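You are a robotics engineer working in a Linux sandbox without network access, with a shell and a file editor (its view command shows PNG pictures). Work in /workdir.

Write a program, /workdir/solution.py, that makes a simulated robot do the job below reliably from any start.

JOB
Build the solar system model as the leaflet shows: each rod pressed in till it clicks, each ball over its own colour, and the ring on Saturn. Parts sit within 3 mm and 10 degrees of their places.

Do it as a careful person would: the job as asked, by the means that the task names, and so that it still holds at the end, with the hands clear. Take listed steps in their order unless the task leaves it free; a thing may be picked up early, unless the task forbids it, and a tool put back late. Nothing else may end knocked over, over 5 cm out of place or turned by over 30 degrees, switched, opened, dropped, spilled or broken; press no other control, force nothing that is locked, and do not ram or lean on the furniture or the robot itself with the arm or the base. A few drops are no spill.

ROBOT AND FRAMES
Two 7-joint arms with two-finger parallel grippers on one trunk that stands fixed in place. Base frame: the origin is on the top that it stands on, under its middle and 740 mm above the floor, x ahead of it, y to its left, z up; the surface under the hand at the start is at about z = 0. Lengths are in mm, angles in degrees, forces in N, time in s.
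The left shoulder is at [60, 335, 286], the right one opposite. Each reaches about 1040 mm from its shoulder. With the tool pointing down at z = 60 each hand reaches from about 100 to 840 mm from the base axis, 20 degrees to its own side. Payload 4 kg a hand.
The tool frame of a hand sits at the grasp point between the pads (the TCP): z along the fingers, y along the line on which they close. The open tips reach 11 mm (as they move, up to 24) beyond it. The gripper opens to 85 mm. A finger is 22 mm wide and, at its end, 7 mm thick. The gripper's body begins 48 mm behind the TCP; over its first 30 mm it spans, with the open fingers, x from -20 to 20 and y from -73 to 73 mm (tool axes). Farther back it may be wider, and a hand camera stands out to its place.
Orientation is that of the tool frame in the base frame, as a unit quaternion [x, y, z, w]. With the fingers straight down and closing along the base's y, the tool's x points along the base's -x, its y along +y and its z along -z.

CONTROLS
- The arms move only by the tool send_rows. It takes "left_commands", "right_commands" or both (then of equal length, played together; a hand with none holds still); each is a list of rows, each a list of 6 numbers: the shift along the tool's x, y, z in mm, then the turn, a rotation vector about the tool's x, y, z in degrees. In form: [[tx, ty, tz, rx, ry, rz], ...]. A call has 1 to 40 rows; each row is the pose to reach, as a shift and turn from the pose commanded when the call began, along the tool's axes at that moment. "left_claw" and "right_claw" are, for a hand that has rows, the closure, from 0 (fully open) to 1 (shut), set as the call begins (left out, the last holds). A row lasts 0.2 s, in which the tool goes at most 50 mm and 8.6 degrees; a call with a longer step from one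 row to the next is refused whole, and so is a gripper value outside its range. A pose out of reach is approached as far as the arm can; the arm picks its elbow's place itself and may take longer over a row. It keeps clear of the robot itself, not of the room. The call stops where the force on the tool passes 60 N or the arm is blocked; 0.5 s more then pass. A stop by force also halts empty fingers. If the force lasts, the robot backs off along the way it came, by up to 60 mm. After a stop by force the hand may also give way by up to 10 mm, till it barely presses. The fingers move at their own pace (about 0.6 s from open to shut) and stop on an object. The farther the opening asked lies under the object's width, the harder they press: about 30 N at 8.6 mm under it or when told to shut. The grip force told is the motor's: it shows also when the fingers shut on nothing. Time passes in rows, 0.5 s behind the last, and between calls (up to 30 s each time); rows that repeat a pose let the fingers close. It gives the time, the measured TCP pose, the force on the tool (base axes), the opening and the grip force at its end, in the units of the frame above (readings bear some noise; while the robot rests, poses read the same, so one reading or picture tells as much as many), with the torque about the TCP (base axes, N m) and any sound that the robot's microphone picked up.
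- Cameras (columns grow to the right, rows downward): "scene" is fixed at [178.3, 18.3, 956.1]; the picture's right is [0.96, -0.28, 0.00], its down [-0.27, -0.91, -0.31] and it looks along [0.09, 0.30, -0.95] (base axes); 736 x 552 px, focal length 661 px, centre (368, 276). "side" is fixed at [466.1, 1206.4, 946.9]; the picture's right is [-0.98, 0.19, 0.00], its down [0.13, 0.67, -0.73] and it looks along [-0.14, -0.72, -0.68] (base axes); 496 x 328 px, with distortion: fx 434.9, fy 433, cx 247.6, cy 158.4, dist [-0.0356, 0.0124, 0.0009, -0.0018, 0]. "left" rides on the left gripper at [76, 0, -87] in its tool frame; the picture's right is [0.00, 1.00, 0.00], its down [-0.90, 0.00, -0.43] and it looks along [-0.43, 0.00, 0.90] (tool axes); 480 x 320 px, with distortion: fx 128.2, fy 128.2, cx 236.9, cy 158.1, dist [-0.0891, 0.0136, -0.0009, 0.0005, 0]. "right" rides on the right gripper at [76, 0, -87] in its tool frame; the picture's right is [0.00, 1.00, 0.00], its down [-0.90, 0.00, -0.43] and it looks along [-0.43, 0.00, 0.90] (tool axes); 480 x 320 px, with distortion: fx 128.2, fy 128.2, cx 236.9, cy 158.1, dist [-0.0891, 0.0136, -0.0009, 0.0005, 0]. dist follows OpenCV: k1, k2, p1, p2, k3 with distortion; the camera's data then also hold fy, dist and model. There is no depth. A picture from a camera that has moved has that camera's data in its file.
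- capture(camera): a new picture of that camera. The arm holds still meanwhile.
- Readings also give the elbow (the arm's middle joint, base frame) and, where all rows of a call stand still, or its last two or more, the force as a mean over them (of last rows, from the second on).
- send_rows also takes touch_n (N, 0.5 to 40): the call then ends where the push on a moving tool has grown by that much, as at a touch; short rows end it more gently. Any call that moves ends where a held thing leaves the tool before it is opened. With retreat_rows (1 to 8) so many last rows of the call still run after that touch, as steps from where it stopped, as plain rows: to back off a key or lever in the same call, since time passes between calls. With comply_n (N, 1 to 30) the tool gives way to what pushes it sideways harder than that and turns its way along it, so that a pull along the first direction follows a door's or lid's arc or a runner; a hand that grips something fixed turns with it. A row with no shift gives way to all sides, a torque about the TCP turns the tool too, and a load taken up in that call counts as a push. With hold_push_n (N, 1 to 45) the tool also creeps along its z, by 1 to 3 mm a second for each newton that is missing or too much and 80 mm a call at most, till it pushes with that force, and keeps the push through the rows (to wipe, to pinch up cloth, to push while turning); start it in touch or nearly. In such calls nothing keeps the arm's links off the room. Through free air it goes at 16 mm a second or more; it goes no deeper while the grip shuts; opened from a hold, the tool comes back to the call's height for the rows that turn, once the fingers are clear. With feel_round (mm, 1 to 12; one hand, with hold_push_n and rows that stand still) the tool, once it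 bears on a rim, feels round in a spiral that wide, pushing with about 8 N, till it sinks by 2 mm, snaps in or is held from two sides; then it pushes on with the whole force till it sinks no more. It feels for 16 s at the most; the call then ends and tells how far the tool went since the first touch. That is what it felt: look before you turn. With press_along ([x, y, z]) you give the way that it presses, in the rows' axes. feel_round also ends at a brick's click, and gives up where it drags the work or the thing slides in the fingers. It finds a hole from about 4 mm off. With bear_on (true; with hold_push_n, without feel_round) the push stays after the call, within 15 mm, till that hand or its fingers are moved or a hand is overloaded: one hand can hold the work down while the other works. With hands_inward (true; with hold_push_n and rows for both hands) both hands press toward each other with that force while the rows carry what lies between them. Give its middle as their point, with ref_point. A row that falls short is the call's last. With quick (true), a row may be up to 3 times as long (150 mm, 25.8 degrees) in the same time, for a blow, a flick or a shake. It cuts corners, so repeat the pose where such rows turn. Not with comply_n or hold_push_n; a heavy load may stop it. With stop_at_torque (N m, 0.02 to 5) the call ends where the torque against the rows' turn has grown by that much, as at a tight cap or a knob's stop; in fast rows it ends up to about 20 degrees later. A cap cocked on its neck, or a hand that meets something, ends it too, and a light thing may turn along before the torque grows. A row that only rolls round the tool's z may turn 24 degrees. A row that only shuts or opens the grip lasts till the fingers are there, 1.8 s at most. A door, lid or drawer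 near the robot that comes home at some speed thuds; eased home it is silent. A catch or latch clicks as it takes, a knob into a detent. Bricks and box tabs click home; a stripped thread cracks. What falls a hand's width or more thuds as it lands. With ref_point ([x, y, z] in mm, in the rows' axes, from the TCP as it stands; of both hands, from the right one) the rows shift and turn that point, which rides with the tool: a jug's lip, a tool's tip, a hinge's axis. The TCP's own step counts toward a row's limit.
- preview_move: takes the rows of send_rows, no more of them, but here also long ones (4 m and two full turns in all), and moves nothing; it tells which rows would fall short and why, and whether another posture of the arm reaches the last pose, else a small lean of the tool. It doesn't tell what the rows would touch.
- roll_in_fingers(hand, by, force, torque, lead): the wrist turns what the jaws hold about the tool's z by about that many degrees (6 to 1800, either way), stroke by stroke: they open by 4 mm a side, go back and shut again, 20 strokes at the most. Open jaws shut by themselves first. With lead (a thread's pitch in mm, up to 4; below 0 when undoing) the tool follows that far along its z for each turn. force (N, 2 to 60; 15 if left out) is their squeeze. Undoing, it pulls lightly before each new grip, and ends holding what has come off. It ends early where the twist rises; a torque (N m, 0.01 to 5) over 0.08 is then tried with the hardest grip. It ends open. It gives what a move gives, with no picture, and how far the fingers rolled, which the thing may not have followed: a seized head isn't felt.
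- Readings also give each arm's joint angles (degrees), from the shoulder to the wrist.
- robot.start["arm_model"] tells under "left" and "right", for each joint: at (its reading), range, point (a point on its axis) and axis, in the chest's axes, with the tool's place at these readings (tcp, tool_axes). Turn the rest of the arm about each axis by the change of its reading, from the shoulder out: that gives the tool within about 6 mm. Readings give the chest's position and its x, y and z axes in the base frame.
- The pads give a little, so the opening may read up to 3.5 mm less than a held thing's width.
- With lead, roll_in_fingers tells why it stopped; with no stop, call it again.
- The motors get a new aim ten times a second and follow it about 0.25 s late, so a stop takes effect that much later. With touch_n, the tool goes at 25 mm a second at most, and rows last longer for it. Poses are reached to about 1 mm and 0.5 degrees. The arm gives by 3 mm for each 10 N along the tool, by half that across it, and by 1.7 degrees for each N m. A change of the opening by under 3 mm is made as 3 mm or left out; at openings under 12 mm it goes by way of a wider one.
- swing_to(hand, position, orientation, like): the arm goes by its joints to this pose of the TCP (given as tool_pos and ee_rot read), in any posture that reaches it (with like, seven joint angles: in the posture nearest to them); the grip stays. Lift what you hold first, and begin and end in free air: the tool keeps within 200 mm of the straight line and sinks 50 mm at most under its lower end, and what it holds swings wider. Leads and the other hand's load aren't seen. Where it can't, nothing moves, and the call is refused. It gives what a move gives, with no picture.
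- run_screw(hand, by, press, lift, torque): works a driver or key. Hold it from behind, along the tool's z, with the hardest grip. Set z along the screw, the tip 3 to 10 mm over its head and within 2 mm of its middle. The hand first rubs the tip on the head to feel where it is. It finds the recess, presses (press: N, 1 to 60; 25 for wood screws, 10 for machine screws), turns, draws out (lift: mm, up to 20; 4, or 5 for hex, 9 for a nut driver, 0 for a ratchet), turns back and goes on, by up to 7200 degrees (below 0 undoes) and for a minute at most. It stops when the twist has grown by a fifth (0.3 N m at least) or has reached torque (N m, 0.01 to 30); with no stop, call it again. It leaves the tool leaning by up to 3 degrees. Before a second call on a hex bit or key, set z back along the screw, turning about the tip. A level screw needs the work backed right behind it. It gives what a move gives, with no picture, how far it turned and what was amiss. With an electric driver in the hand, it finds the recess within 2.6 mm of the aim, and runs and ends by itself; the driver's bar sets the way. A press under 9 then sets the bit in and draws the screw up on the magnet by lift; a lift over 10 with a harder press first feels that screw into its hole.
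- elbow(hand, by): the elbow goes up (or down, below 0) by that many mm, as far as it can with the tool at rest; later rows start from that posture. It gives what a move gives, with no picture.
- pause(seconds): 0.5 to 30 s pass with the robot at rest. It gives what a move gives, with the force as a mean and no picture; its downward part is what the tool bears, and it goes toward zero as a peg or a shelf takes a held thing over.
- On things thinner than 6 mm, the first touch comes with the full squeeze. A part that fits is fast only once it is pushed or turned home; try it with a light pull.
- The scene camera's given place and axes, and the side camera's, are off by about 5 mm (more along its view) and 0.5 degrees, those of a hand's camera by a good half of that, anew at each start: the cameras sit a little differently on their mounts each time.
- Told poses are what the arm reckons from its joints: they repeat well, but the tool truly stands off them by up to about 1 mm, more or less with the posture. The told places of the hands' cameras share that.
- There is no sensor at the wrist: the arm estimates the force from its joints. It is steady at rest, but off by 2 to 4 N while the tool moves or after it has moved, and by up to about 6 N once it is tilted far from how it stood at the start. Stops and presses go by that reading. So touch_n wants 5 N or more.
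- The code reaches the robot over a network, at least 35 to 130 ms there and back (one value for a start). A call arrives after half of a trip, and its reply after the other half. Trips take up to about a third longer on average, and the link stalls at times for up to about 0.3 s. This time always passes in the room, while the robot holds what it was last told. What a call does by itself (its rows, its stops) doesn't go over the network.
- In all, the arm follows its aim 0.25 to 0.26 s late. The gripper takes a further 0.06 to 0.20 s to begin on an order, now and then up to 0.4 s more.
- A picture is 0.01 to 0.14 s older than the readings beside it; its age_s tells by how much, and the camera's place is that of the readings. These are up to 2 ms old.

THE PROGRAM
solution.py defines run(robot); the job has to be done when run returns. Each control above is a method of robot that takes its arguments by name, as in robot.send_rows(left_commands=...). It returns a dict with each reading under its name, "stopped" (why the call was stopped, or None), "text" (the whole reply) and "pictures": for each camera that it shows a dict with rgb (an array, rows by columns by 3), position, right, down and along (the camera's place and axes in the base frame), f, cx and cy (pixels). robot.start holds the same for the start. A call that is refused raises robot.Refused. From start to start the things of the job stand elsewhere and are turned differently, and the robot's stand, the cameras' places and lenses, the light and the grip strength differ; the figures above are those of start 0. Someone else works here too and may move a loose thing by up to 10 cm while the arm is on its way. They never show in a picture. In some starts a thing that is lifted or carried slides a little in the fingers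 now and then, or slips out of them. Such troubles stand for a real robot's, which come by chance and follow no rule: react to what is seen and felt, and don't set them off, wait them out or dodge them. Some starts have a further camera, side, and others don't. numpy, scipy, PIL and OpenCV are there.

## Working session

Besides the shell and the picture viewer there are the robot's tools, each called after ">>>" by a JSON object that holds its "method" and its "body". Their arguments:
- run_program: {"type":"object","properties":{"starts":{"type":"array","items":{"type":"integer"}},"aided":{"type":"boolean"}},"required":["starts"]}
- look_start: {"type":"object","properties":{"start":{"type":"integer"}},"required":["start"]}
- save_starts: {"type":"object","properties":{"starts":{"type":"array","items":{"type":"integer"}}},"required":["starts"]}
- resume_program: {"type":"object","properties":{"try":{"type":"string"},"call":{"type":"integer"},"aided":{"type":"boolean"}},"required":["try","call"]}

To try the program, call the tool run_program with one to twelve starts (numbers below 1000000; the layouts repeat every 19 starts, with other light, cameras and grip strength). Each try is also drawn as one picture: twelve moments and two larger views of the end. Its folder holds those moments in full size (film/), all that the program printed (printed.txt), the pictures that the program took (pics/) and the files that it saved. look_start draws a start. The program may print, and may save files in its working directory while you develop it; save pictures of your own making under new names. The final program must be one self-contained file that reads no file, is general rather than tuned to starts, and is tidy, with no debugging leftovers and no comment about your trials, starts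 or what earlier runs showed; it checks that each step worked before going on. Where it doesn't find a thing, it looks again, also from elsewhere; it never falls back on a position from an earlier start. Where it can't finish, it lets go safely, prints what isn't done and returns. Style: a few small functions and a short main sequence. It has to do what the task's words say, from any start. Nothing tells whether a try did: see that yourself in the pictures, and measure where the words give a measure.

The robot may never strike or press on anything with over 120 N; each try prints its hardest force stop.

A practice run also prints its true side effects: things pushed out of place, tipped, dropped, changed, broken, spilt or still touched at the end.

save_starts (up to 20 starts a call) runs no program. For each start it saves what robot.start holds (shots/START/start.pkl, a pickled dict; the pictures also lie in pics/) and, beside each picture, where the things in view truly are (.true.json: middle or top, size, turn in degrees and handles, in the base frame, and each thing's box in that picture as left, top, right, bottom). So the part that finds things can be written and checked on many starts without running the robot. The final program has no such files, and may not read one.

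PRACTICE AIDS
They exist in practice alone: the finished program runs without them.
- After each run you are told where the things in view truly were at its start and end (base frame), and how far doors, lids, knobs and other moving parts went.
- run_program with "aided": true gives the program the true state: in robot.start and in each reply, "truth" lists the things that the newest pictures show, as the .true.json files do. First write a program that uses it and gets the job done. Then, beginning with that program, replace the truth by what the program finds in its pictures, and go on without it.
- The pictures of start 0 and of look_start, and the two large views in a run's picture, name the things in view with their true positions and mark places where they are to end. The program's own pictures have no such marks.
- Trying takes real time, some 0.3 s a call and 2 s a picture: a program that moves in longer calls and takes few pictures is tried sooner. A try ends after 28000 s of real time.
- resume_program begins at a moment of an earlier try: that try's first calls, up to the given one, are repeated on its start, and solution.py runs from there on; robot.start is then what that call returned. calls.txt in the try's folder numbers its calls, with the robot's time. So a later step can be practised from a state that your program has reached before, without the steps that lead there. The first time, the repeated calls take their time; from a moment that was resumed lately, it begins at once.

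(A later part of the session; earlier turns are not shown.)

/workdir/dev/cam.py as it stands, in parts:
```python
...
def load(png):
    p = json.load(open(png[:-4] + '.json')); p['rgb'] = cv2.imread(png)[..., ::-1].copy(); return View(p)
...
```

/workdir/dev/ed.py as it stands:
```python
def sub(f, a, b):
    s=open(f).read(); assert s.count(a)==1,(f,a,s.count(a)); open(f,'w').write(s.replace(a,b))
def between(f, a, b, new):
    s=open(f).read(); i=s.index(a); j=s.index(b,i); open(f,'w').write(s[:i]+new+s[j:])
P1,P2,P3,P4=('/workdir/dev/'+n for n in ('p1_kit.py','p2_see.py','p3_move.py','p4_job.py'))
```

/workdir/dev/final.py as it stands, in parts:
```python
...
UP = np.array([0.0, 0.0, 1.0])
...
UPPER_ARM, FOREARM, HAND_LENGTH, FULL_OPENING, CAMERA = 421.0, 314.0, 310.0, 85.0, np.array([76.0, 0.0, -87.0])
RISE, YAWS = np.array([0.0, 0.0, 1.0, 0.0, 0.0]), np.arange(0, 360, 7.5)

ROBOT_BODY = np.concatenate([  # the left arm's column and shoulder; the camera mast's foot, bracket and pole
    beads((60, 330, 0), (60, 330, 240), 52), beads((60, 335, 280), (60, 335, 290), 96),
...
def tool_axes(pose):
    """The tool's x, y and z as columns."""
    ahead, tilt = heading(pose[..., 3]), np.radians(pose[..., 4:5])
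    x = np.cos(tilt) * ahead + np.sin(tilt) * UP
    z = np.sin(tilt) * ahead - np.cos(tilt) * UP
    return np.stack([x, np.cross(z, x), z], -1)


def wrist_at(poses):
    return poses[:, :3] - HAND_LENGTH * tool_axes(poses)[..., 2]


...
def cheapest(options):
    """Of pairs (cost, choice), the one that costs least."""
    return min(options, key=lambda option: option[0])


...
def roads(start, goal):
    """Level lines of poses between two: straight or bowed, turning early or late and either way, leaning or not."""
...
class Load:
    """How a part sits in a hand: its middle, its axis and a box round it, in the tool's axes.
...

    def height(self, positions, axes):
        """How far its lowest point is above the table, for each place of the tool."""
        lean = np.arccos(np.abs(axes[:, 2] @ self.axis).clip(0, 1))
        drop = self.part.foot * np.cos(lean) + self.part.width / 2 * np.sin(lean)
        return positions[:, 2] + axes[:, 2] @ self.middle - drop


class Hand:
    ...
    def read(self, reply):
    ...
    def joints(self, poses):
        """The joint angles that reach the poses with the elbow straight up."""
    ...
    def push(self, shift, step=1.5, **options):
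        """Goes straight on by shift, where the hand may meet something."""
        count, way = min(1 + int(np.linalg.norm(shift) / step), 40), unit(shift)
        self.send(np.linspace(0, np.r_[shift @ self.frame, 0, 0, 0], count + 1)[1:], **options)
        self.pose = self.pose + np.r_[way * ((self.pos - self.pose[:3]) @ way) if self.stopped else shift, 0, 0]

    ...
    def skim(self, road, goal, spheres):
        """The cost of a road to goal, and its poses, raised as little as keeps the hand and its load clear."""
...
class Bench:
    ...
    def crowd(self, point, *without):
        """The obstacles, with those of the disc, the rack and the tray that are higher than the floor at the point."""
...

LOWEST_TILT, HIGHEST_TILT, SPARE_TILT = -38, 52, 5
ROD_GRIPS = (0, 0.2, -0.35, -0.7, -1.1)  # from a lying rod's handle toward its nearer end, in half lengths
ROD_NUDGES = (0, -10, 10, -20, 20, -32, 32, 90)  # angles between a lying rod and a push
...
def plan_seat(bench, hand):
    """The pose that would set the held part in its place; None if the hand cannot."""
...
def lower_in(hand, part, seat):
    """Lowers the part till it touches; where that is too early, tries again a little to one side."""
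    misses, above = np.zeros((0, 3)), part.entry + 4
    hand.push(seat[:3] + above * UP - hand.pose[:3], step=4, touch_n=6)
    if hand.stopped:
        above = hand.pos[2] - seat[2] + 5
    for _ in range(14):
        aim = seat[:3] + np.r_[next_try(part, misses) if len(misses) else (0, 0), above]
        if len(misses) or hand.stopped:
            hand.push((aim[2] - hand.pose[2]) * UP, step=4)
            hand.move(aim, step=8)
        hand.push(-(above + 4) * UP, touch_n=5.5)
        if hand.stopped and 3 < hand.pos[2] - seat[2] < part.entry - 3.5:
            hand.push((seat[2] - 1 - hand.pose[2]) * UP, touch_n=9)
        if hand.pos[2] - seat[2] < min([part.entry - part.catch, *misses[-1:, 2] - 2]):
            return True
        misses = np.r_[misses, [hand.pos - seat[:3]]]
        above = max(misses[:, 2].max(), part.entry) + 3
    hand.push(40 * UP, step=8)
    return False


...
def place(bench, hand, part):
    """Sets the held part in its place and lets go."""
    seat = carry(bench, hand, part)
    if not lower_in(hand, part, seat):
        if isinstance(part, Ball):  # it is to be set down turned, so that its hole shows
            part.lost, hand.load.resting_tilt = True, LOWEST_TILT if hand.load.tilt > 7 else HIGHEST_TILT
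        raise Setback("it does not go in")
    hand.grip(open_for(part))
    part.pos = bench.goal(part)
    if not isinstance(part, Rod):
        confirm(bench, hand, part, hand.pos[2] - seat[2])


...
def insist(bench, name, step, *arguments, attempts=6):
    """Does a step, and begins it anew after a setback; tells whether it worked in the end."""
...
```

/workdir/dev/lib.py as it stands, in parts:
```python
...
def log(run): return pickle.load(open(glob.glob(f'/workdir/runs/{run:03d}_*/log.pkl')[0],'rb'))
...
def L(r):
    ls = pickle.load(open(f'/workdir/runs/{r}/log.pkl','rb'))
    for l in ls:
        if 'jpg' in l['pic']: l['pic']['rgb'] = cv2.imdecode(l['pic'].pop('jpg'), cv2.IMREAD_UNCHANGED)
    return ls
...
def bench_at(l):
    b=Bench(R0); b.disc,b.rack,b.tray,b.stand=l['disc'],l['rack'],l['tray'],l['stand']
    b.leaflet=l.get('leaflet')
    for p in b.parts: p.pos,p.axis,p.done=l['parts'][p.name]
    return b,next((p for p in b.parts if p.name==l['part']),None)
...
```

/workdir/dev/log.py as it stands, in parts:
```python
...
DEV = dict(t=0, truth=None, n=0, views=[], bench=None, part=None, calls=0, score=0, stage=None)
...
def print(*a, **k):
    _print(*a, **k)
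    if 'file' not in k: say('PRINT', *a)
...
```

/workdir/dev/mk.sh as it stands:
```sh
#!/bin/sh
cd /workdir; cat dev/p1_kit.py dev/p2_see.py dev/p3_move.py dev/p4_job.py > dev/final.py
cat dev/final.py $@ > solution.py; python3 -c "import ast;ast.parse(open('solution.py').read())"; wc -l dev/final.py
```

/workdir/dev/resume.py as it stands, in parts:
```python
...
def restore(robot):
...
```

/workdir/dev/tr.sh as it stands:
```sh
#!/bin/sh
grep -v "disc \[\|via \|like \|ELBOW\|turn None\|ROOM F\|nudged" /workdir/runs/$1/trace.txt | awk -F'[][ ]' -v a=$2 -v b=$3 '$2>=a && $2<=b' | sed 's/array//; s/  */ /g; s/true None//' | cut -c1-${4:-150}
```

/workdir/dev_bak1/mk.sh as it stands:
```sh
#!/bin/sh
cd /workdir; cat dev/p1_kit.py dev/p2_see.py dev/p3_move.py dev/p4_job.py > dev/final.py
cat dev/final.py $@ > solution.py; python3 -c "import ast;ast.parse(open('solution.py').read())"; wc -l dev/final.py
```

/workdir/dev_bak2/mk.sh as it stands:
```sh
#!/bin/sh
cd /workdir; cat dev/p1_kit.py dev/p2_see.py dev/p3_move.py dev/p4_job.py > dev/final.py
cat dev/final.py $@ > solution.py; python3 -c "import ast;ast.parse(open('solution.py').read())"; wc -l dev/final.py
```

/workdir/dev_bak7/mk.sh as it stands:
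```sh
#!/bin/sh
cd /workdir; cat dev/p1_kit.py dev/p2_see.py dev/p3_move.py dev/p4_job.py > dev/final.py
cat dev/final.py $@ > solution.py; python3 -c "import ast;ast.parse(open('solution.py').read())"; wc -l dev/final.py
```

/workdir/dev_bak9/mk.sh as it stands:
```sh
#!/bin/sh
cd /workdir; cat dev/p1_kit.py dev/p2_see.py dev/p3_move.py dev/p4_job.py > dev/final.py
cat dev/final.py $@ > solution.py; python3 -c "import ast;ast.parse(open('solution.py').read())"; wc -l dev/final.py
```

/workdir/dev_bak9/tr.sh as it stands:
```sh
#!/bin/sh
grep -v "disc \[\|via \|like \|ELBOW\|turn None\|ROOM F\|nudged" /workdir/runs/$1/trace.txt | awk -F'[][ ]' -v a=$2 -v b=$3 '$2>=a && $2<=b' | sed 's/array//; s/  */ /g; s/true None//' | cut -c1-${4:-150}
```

View /workdir/tmp/m1.png

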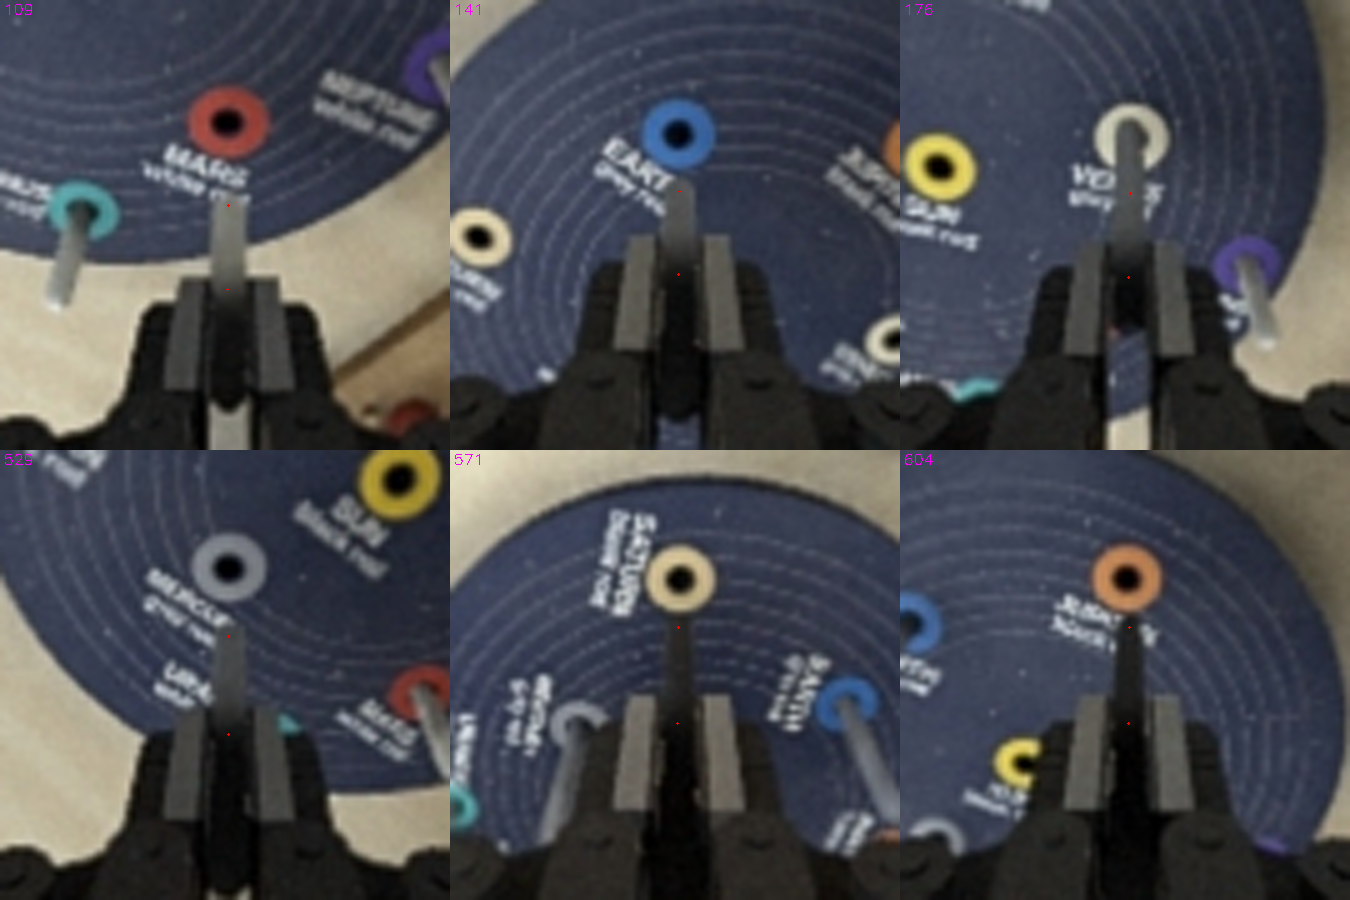

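```bash
cd /workdir && cat > tmp/a.py <<'E'
exec(open('/workdir/dev/lib.py').read())
n={}
for f in sorted(glob.glob('/workdir/runs/0[234]*/log.pkl')):
    try: ls=pickle.load(open(f,'rb'))
    except Exception: continue
    for l in ls:
        if l.get('stage')=='carry' and l.get('hold') and l['truth'] and l['hand']!='scene':
            try: mid=l['pos']+l['R']@l['hold'][0]
            except Exception: continue
            k='rod' if 'rod' in l['part'] else 'ring' if l['part']=='ring' else 'ball'
            t=[x for x in l['truth'] if k in x['name'] and np.linalg.norm(x['centre']-mid)<35]
            n[k,bool(t)]=n.get((k,bool(t)),0)+1
            for x in t:
                d=(x['centre']-mid)
                if np.linalg.norm(d)>2.6 or 2<x['tilt']<177: print(f.split('/')[-2],l['call'],l['part'],'d',d,'tool',d@l['R'],'tilt',x['tilt'],'hand tilt',round(l['hold'][1]))
print(n)
E
python3 tmp/a.py; grep -H "hops ([^)]*)\(2[1-9]\|[3-9]\.\|1[01]\.\)" runs/0[234]*/trace.txt | sed 's/  */ /g' | cut -c6-200
```

```text
035_start208 83 jupiter ball d [-0.7 -0.5 -5.2] tool [-3.5 -0.7  4. ] tilt 49 hand tilt 35
036_start221 706 saturn ball d [1.5 4.2 0.2] tool [ 4.1 -0.2  1.6] tilt 1 hand tilt 25
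036_start221 1271 uranus ball d [-0.9 -0.3 -1.1] tool [-0.8 -0.8  0.8] tilt 90 hand tilt 18
036_start222 344 neptune ball d [ 0.3  0.8 -1. ] tool [ 0.  -0.4  1.3] tilt 4 hand tilt 35
036_start224 901 mercury ball d [-0.9 -0.3  0.6] tool [ 0.  -0.9 -0.7] tilt 80 hand tilt 30
036_start224 996 mercury ball d [0.1 0.7 0.6] tool [ 0.8 -0.5  0. ] tilt 17 hand tilt 53
036_start225 1197 mercury ball d [ 0.4 -1.   0.8] tool [ 1.3 -0.1 -0.1] tilt 10 hand tilt 31
036_start226 787 venus ball d [ 0.  -2.6  4.4] tool [-0.1  0.  -5.1] tilt 0 hand tilt 30
036_start226 990 saturn ball d [ 1.5 -0.8  0.9] tool [ 1.1  1.3 -0.8] tilt 20 hand tilt 5
036_start226 1098 saturn ball d [ 1.1  0.2 -0.9] tool [-0.5 -1.1  0.8] tilt 41 hand tilt 35
036_start226 1239 saturn ball d [ 0.1 -0.1 -1.1] tool [-0.   0.1  1.1] tilt 3 hand tilt 7
037_start235 1252 mercury ball d [ 0.6 -1.9  2. ] tool [-0.5 -0.2 -2.8] tilt 45 hand tilt 35
037_start237 647 jupiter ball d [-0.8 -0.7  0.3] tool [-0.6 -0.6 -0.7] tilt 26 hand tilt 30
037_start237 744 jupiter ball d [-0.2  0.2 -0.7] tool [-0.2 -0.3  0.7] tilt 43 hand tilt 30
037_start237 841 jupiter ball d [0.  0.1 0.2] tool [ 0.2 -0.  -0.1] tilt 26 hand tilt 30
037_start237 938 jupiter ball d [-0.2 -0.5  1.2] tool [ 0.1 -0.1 -1.3] tilt 43 hand tilt 30
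037_start237 1035 jupiter ball d [-0.5 -0.5 -0.3] tool [-0.7 -0.3 -0.1] tilt 43 hand tilt 30
037_start237 1157 jupiter ball d [-0.9  0.6  1.6] tool [ 1.1 -1.1 -1.3] tilt 26 hand tilt 30
037_start237 1252 jupiter ball d [-0.   0.3  0.4] tool [ 0.4 -0.1 -0.2] tilt 62 hand tilt 30
037_start237 1349 jupiter ball d [-0.6  0.2  0.8] tool [ 0.5 -0.6 -0.6] tilt 43 hand tilt 30
037_start237 1446 jupiter ball d [-1.1  0.   0.8] tool [ 0.2 -1.1 -0.9] tilt 25 hand tilt 30
041_start17 521 mercury ball d [ 1.  -2.4  4.7] tool [ 0.6  0.4 -5.4] tilt 1 hand tilt 35
041_start208 480 venus ball d [-0.9 -0.8  3.2] tool [ 0.9  0.1 -3.3] tilt 1 hand tilt 35
041_start211 610 sun ball d [ 0.3  0.3 -0.5] tool [-0.   0.3  0.6] tilt 3 hand tilt 35
041_start225 538 jupiter ball d [-0.6  0.7  0.9] tool [ 0.9 -0.7 -0.5] tilt 7 hand tilt 30
041_start226 889 sun ball d [-0.5 -0.5  0.1] tool [-0.4 -0.4 -0.4] tilt 37 hand tilt 35
041_start226 1031 sun ball d [-0.3  0.2  0.5] tool [ 0.4 -0.3 -0.3] tilt 12 hand tilt 35
041_start227 176 grey rod of venus d [  4.8  -1.3 -23.3] tool [ 5.1  0.2 23.3] tilt 8 hand tilt 0
041_start232 456 venus ball d [-1.3 -1.7  3.4] tool [-0.1  0.3 -4. ] tilt 1 hand tilt 30
041_start247 47 white rod of neptune d [-2.6  1.2  0.5] tool [-2.9 -0.1  0.2] tilt 0 hand tilt -14
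{('ball', True): 226, ('rod', True): 164, ('rod', False): 135, ('ring', True): 21}
020_start9/trace.txt:[770 1480] hops (0.4,-0.2)3.4 (0.3,-0.3)-1.0n
023_start10/trace.txt:[4261 8032] hops (-0.2,-0.6)5.5 (0.3,-0.7)4.9
024_start11/trace.txt:[186 440] hops (0.7,-0.1)11.2 (0.4,0.2)-0.4n
025_start13/trace.txt:[112 229] hops (0.2,-0.3)3.3 (0.2,-0.3)3.3
025_start14/trace.txt:[808 1485] hops (-0.8,-1.1)7.9 (-0.6,-1.2)7.9 (0.9,1.2)16.4 (-1.8,-0.2)12.7 (2.7,-1.5)16.0 (-0.9,1.9)16.3 (1.3,-4.0)14.8 (4.5,0.8)16.3 (-2.1,-2.7)7.2 (-1.9,-2.8)7.2 (1.5,3.4
025_start17/trace.txt:[608 1210] hops (0.1,0.3)3.4 (0.4,0.4)1.2n
025_start17/trace.txt:[884 1673] hops (0.0,0.5)11.3 (0.4,0.6)11.3 (-0.9,-1.5)11.1 (-0.5,-1.1)11.1 (-2.0,1.9)11.3 (-1.5,2.3)11.3 (2.3,-0.7)11.0 (3.3,-0.3)11.0 (-2.4,0.7)11.1 (-2.0,1.6)10.9 (2.5,-0
025_start17/trace.txt:[993 1879] hops (1.6,-1.0)6.9 (1.9,-0.5)6.8
026_start14/trace.txt:[449 1531] hops (-0.6,0.2)4.1 (0.1,0.4)3.9
031_start102/trace.txt:[700 1224] hops (0.9,-0.5)4.5 (0.9,-0.1)4.4n
031_start104/trace.txt:[533 917] hops (-1.2,-0.3)6.2 (-1.0,0.0)6.0
031_start106/trace.txt:[705 1252] hops (-0.5,0.3)4.8 (-0.7,0.7)4.1n
035_start208/trace.txt:[127 1610] hops (-0.4,0.4)25.6 (0.5,0.5)25.5 (-0.9,-0.8)25.4 (2.7,-1.1)25.5 (-1.1,2.6)25.4 (0.9,-1.9)25.7 (-2.5,2.0)25.5 (2.8,3.7)25.6 (-3.1,0.2)25.3 (-1.7,-2.1)25.4 (3.7,2
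036_start224/trace.txt:[999 1917] hops (-0.7,0.5)5.8 (-0.2,1.3)5.8n
036_start225/trace.txt:[1200 2478] hops (-0.8,-0.0)3.6 (-0.6,-0.2)3.5
036_start227/trace.txt:[488 970] hops (0.2,0.3)3.0
040_start246/trace.txt:[291 670] hops (0.2,-0.4)3.0 (0.2,-0.5)3.0
040_start246/trace.txt:[1350 2793] hops (0.1,-0.1)11.7 (-0.4,0.3)-0.0
041_start102/trace.txt:[50 166] hops (-0.1,-0.2)3.4 (0.3,-0.2)2.1
041_start226/trace.txt:[604 1212] hops (-0.2,0.1)11.5 (0.6,0.1)12.2 (-0.3,-0.3)0.0
041_start227/trace.txt:[1008 1870] hops (-0.2,-0.1)11.6 (0.7,-0.5)12.6 (-0.5,0.7)12.3 (-0.2,-0.6)0.2
041_start232/trace.txt:[84 223] hops (0.6,0.4)3.0
```

```bash
cd /workdir && grep -E "^ *(46[4-9]|47[01])\b" runs/041_start106/calls.txt | cut -c1-260; head -3 runs/041_start106/calls.txt | cut -c1-200; grep -c "found no way" runs/0[34]*/printed.txt | grep -v ":0"; grep -h "ELBOW" runs/041*/trace.txt | awk '{print $7}' | tr -d '}' | sort -n | awk '{printf "%d ", $1}'
```

```text
464 969.3 s send_rows
465 976.6 s send_rows
466 984.5 s send_rows
467 986.2 s send_rows
468 994.2 s send_rows
469 998.0 s send_rows
470 1000.3 s elbow
471 1002.5 s swing_to
1 8.4 s swing_to
2 15.8 s swing_to
3 15.9 s capture
runs/030_start14/printed.txt:2
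runs/037_start238/printed.txt:4
runs/040_start243/printed.txt:1
runs/041_start106/printed.txt:1
25 26 26 26 26 27 27 31 31 31 32 34 35 36 36 37 38 39 40 41 43 43 44 44 45 45 46 46 47 49 51 51 56 64 66 69 75 90 91 142 
```

```bash
cd /workdir && cat > tmp/a.py <<'E'
exec(open('/workdir/dev/lib.py').read())
ls=L('041_start106'); l=[l for l in ls if l['call']<=464][-1]
b,p=bench_at(l); h=b.hands['right']
def setp(p): h.pose=np.array(p,float); h.pos=h.pose[:3]; h.axes=h.frame=tool_axes(h.pose)
setp([50.3,208.2,37.6,172.5,45]); h.opening=32; h.load=Load(p,h,45); p.pos=None; setp([50.3,208.2,67.6,172.5,45])
seat=plan_seat(b,h); goal=seat+(p.entry+40)*RISE; sp=b.crowd(np.zeros(3)); print(goal)
cost,road=cheapest(h.skim(r,goal,sp) for r in roads(h.pose,goal)); print(cost,len(road))
for a,q in list(zip(road,h.joints(road)))[::6]+[(road[-1],h.joints(road)[-1])]: print(a.round(),q.round(),wrist_at(a[None])[0].round())
E
python3 tmp/a.py; sed -n 96,100p runs/041_start106/trace.txt | cut -c1-200
```

```text
[227.6 284.2 132.6  45.   45. ]
3.35892918078027 40
[ 51. 208.  80. 172.  45.] [  68.   54.    0.   84.   49.   66. -134.] [267. 177. 300.]
[ 87. 185.  93. 145.  34.] [  68.   40.    0.  104.   55.   41. -122.] [229.  86. 350.]
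[122. 168. 111. 117.  25.] [ 73.  31.   0. 112.  44.  25. -83.] [182.  53. 393.]
[155. 160. 123.  87.  18.] [ 77.  29.   0. 111.   8.  23. -17.] [150.  62. 417.]
[183. 168. 108.  56.  17.] [ 81.  33.   0. 106. -17.  26.  39.] [131.  92. 403.]
[211. 213.  91.  45.  27.] [ 83.  38.   0. 104. -47.  23.  80.] [112. 114. 368.]
[222. 258. 123.  45.  38.] [ 87.  39.   0. 103. -73.  25. 106.] [ 87. 122. 367.]
[228. 284. 133.  45.  45.] [ 88.  41.   0. 102. -89.  29. 122.] [ 73. 129. 352.]
[464 969]    took right [ 50.3 208.2  67.6 172.5  45. ] open 32.0 hold [-4.4 -0.  10.5] 44.8
[466 984] PRINT neptune ball: it found no way there; nothing moved
[470 1000]    ELBOW {'hand': 'right', 'by': 36.147943189220086} [49.0, 74.5, -24.0, 36.1, -8.9, 35.1, 47.4]
[476 1015]    put [459.7 462.2  97.4  90.   45. ] [460.5 466.9  41.9] [0.0, 0.0, 1.0]
[478 1020] == neptune ball
```

```bash
cd /workdir && cat > tmp/a.py <<'E'
import glob,re,collections
D=[]
for r in sorted(glob.glob('runs/04[01]_*')+glob.glob('runs/037_*')):
    C={int(l.split()[0]):(float(l.split()[1]),l.split()[3]) for l in open(r+'/calls.txt') if l[0].isdigit()}
    for l in open(r+'/trace.txt'):
        if ' == ' in l: name=l.split('== ')[1].strip()
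        if ' seat ' in l:
            n=int(l[1:].split()[0])
            if C[n-1][1]=='swing_to': D.append((round(C[n-1][0]-C[n-2][0],1),r[5:],n,name,l.split('seat')[1].strip()))
print(sorted(collections.Counter(round(d[0]) for d in D).items()))
for d in sorted(D)[-6:]: print(d)
E
python3 tmp/a.py
```

```text
[(1, 193), (2, 203), (3, 49), (4, 2)]
(3.3, '041_start208', 552, 'jupiter ball', '[411.5 282.3 122.   60.   29.9]')
(3.3, '041_start226', 821, 'jupiter ball', '[399.5 294.2 121.8  60.   30.1]')
(3.4, '037_start234', 903, 'jupiter ball', '[364.8 293.3 121.7  60.   30. ]')
(3.4, '041_start106', 298, 'grey rod of venus', '[291.9 292.2  74.1 352.5  -7. ]')
(3.5, '041_start103', 367, 'neptune ball', '[232.7 264.7  74.1  37.5  39.7]')
(4.3, '037_start235', 1252, 'mercury ball', '[307.6 409.7 103.6 112.5  34.9]')
```

```bash
cd /workdir && cat > tmp/e.py <<'E'
exec(open('/workdir/dev/ed.py').read())
sub(P3, '''    def height(self, positions, axes):''', '''    def distrust(self, sag):
        """Notes that it hangs lower by sag, and has it set down turned: a rod to lie, a ball so that its hole shows."""
        self.middle, self.box = self.middle - sag * self.axis, self.box - sag * self.axis[:, None]
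        if not isinstance(self.part, Ring):
            self.resting_tilt = LOWEST_TILT if self.tilt > (LOWEST_TILT + HIGHEST_TILT) / 2 else HIGHEST_TILT

    def height(self, positions, axes):''')
sub(P3, '''RISE, YAWS = np.array([0.0, 0.0, 1.0, 0.0, 0.0]), np.arange(0, 360, 7.5)
''', '''RISE, YAWS = np.array([0.0, 0.0, 1.0, 0.0, 0.0]), np.arange(0, 360, 7.5)
LOWEST_TILT, HIGHEST_TILT, SPARE_TILT = -38, 52, 5
''')
sub(P4, 'LOWEST_TILT, HIGHEST_TILT, SPARE_TILT = -38, 52, 5\n', '')
sub(P4, '''    hand.push(40 * UP, step=8)
    return False''', '''    hand.load.distrust(max(np.median(misses[:, 2]) - part.entry, 0))
    hand.push(40 * UP, step=8)
    return False''')
sub(P4, '''        if isinstance(part, Ball):  # it is to be set down turned, so that its hole shows
            part.lost, hand.load.resting_tilt = True, LOWEST_TILT if hand.load.tilt > 7 else HIGHEST_TILT
''', '''        part.lost |= isinstance(part, Ball)
''')
E
python3 tmp/e.py; python3 dev/resume.py 041_start227 176 > /dev/null; cat > dev/x_t7.py <<'E'

def _run(robot):
    b = restore(robot); h = b.hands['left']; DEV['cap'] = 500
    p = DEV['part'] = next(p for p in b.parts if p.name == "grey rod of venus")
    p.pos, p.axis = h.pos + h.axes @ [0.2, 0, 24.9], UP; h.load = Load(p, h, 0); p.pos, p.strayed = None, True
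    try: place(b, h, p)
    except Setback as e: print(e); insist(b, 'lg', let_go)
    insist(b, p.name, install, p)
    insist(b, "clearing", let_go)
    print('done', p.done)
E
sh dev/mk.sh dev/log.py dev/x_res.py dev/x_t7.py; awk 'length>120' dev/final.py
```

```text
1616 dev/final.py
```

>>> {"method": "resume_program", "body": {"try": "041_start227", "call": 176, "aided": true}}

```text
start 227: the program ran to its end; ended at 656 s after 162 calls; force stops 0; side effects: none; picture: runs/042_start227/film.png
truly, at the start (base frame, mm): orbit disc middle [340.0, 334.0, 12.0], turned -121.0 degrees; sun ball middle [217.0, 139.0, 39.0], turned -135.0 degrees; mercury ball middle [119.0, 116.0, 23.0], turned -161.0 degrees; venus ball middle [5.0, 180.0, 25.0], turned -127.0 degrees; earth ball middle [166.0, 88.0, 26.0], turned -135.0 degrees; mars ball middle [96.0, 240.0, 24.0], turned -124.0 degrees; jupiter ball middle [115.0, 37.0, 35.0], turned -135.0 degrees; saturn ball middle [55.0, 98.0, 30.0], turned -135.0 degrees; uranus ball middle [157.0, 199.0, 28.0], turned -135.0 degrees; neptune ball middle [46.0, 209.0, 28.0], turned -135.0 degrees; planet ring middle [560.0, 435.0, 17.0], turned 120.0 degrees; long rod middle [460.0, 467.0, 57.0], turned 135.0 degrees; medium rod middle [417.0, 509.0, 46.0], turned 135.0 degrees; medium rod middle [453.0, 544.0, 46.0], turned 135.0 degrees; medium rod middle [488.0, 580.0, 46.0], turned 135.0 degrees; short rod middle [375.0, 552.0, 35.0], turned 135.0 degrees
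truly, at the end (base frame, mm): orbit disc middle [340.0, 333.0, 12.0], turned -121.0 degrees; sun ball middle [217.0, 139.0, 39.0], turned -135.0 degrees; mercury ball middle [119.0, 116.0, 23.0], turned -161.0 degrees; venus ball middle [5.0, 180.0, 25.0], turned -127.0 degrees; earth ball middle [166.0, 88.0, 26.0], turned -135.0 degrees; mars ball middle [96.0, 240.0, 24.0], turned -124.0 degrees; jupiter ball middle [115.0, 37.0, 35.0], turned -135.0 degrees; saturn ball middle [55.0, 98.0, 30.0], turned -135.0 degrees; uranus ball middle [157.0, 199.0, 28.0], turned -135.0 degrees; neptune ball middle [46.0, 209.0, 28.0], turned -135.0 degrees; planet ring middle [560.0, 435.0, 17.0], turned 120.0 degrees; long rod middle [460.0, 467.0, 57.0], turned 135.0 degrees; medium rod middle [406.0, 363.0, 49.0], turned 135.0 degrees; medium rod middle [334.0, 269.0, 49.0], turned 127.0 degrees; medium rod middle [488.0, 580.0, 46.0], turned 135.0 degrees; short rod middle [276.0, 241.0, 38.0], turned 112.0 degrees
it does not go in
done True
end 290 s real, cpu 24
```

```bash
cd /workdir && dev/tr.sh 042_start227 0 200 170
```

```text
[3 375] seat [333.1 269. 73.9 345. -0.3]
[47 422] hops (0.2,-0.1)37.9 (-0.3,-0.2)37.9 (0.2,0.7)37.7 (0.8,-0.0)37.6 (2.1,1.7)37.6 (0.8,-2.4)37.8 (2.9,-0.8)37.6 (-2.9,1.8)37.3 (-3.4,-0.0)37.4 (-1.2,3.0)37.3 (-2.7,
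[47 422] PRINT it does not go in
[57 451] put [538.5 386. 93.3 240. 52. ] [519.7 353.8 19.1] [0.4, 0.68, 0.61]
[59 460] == grey rod of venus
[80 497] fit 4v score 0.75 sup 0.91 [521.2 356.7 4.1] [0.5, 0.87, -0.0] moved [0. 1.3 0.1] true (([-0.2, 0.3, -0.1]), 90)
[80 497] turn left [535.1 380.8 27.2 60.1 -38. ] 52.0
[88 516] took left [535.1 380.8 57.2 60.1 -38. ] open 8.0 hold [-7.5 -0. 35.4] 52.3
[94 537] hops (0.2,0.3)-1.9n
[97 544] put [439.4 644.3 117.7 285. 52. ] [445.6 622.1 47.1] [0.0, 0.0, 1.0]
[119 583] fit 4v score 0.91 sup 0.97 [445.6 622.3 46.1] moved [-0.5 -0.3 0.1] true (([-0.6, 0.7, -0.1]), 0)
[131 600] fit 3v score 0.91 sup 0.98 [445.1 622.3 45.5] moved [ 0.5 -0.5 -0.5] true (([-0.1, 0.7, 0.5]), 0)
[138 610] took left [445.1 622.3 100.2 7.5 0. ] open 8.0 hold [-0.2 -0. 24.6] 0.0
[142 623] seat [333.3 269. 73.6 345. 0. ]
[150 636] hops (0.1,0.3)12.3 (-0.1,-0.6)12.0 (-0.7,-0.2)0.7
[158 647] ! heard: snap
[159 649] press [345. 0.] 14.9/-0 1.0/5 0.7/10 0.5/14 -0.5/20 12.5/1
[162 656] PRINT done True
[162 656] PRINT end 290 s real, cpu 24
```

```bash
cd /workdir && sh dev/mk.sh && cat > dev/lint.py <<'E'
import ast,collections,re
s=open('/workdir/solution.py').read(); t=ast.parse(s)
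loads=collections.Counter(n.id for n in ast.walk(t) if isinstance(n,ast.Name) and isinstance(n.ctx,ast.Load))
loads+=collections.Counter(n.attr for n in ast.walk(t) if isinstance(n,ast.Attribute) and isinstance(n.ctx,ast.Load))
defs={n.name for n in ast.walk(t) if isinstance(n,(ast.FunctionDef,ast.ClassDef))}|{n.id for n in ast.walk(t) if isinstance(n,ast.Name) and isinstance(n.ctx,ast.Store)}|{n.attr for n in ast.walk(t) if isinstance(n,ast.Attribute) and isinstance(n.ctx,ast.Store)}
print('unused',[d for d in defs if not loads[d]])
for f in ast.walk(t):
    if isinstance(f,ast.FunctionDef):
        L={n.id for n in ast.walk(f) if isinstance(n,ast.Name) and isinstance(n.ctx,ast.Load)}
        u=({n.id for n in ast.walk(f) if isinstance(n,ast.Name) and isinstance(n.ctx,ast.Store)}|{a.arg for a in f.args.args})-L-{'_','self'}
        if u: print(f.name,u)
print('long',[i+1 for i,l in enumerate(s.split('\n')) if len(l)>120], re.findall(r'.*(?:truth|open\(|pickle|DEV|print\().*',s))
E
python3 dev/lint.py; cp solution.py dev/clean_043.py
```

```text
1616 dev/final.py
unused ['run', '_']
attitudes {'roughly_known'}
body {'eye'}
long [] ['            print(f"{name}: {setback}")', '    print("Not done: " + ", ".join(missing) if missing else "The model is built.")']
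```

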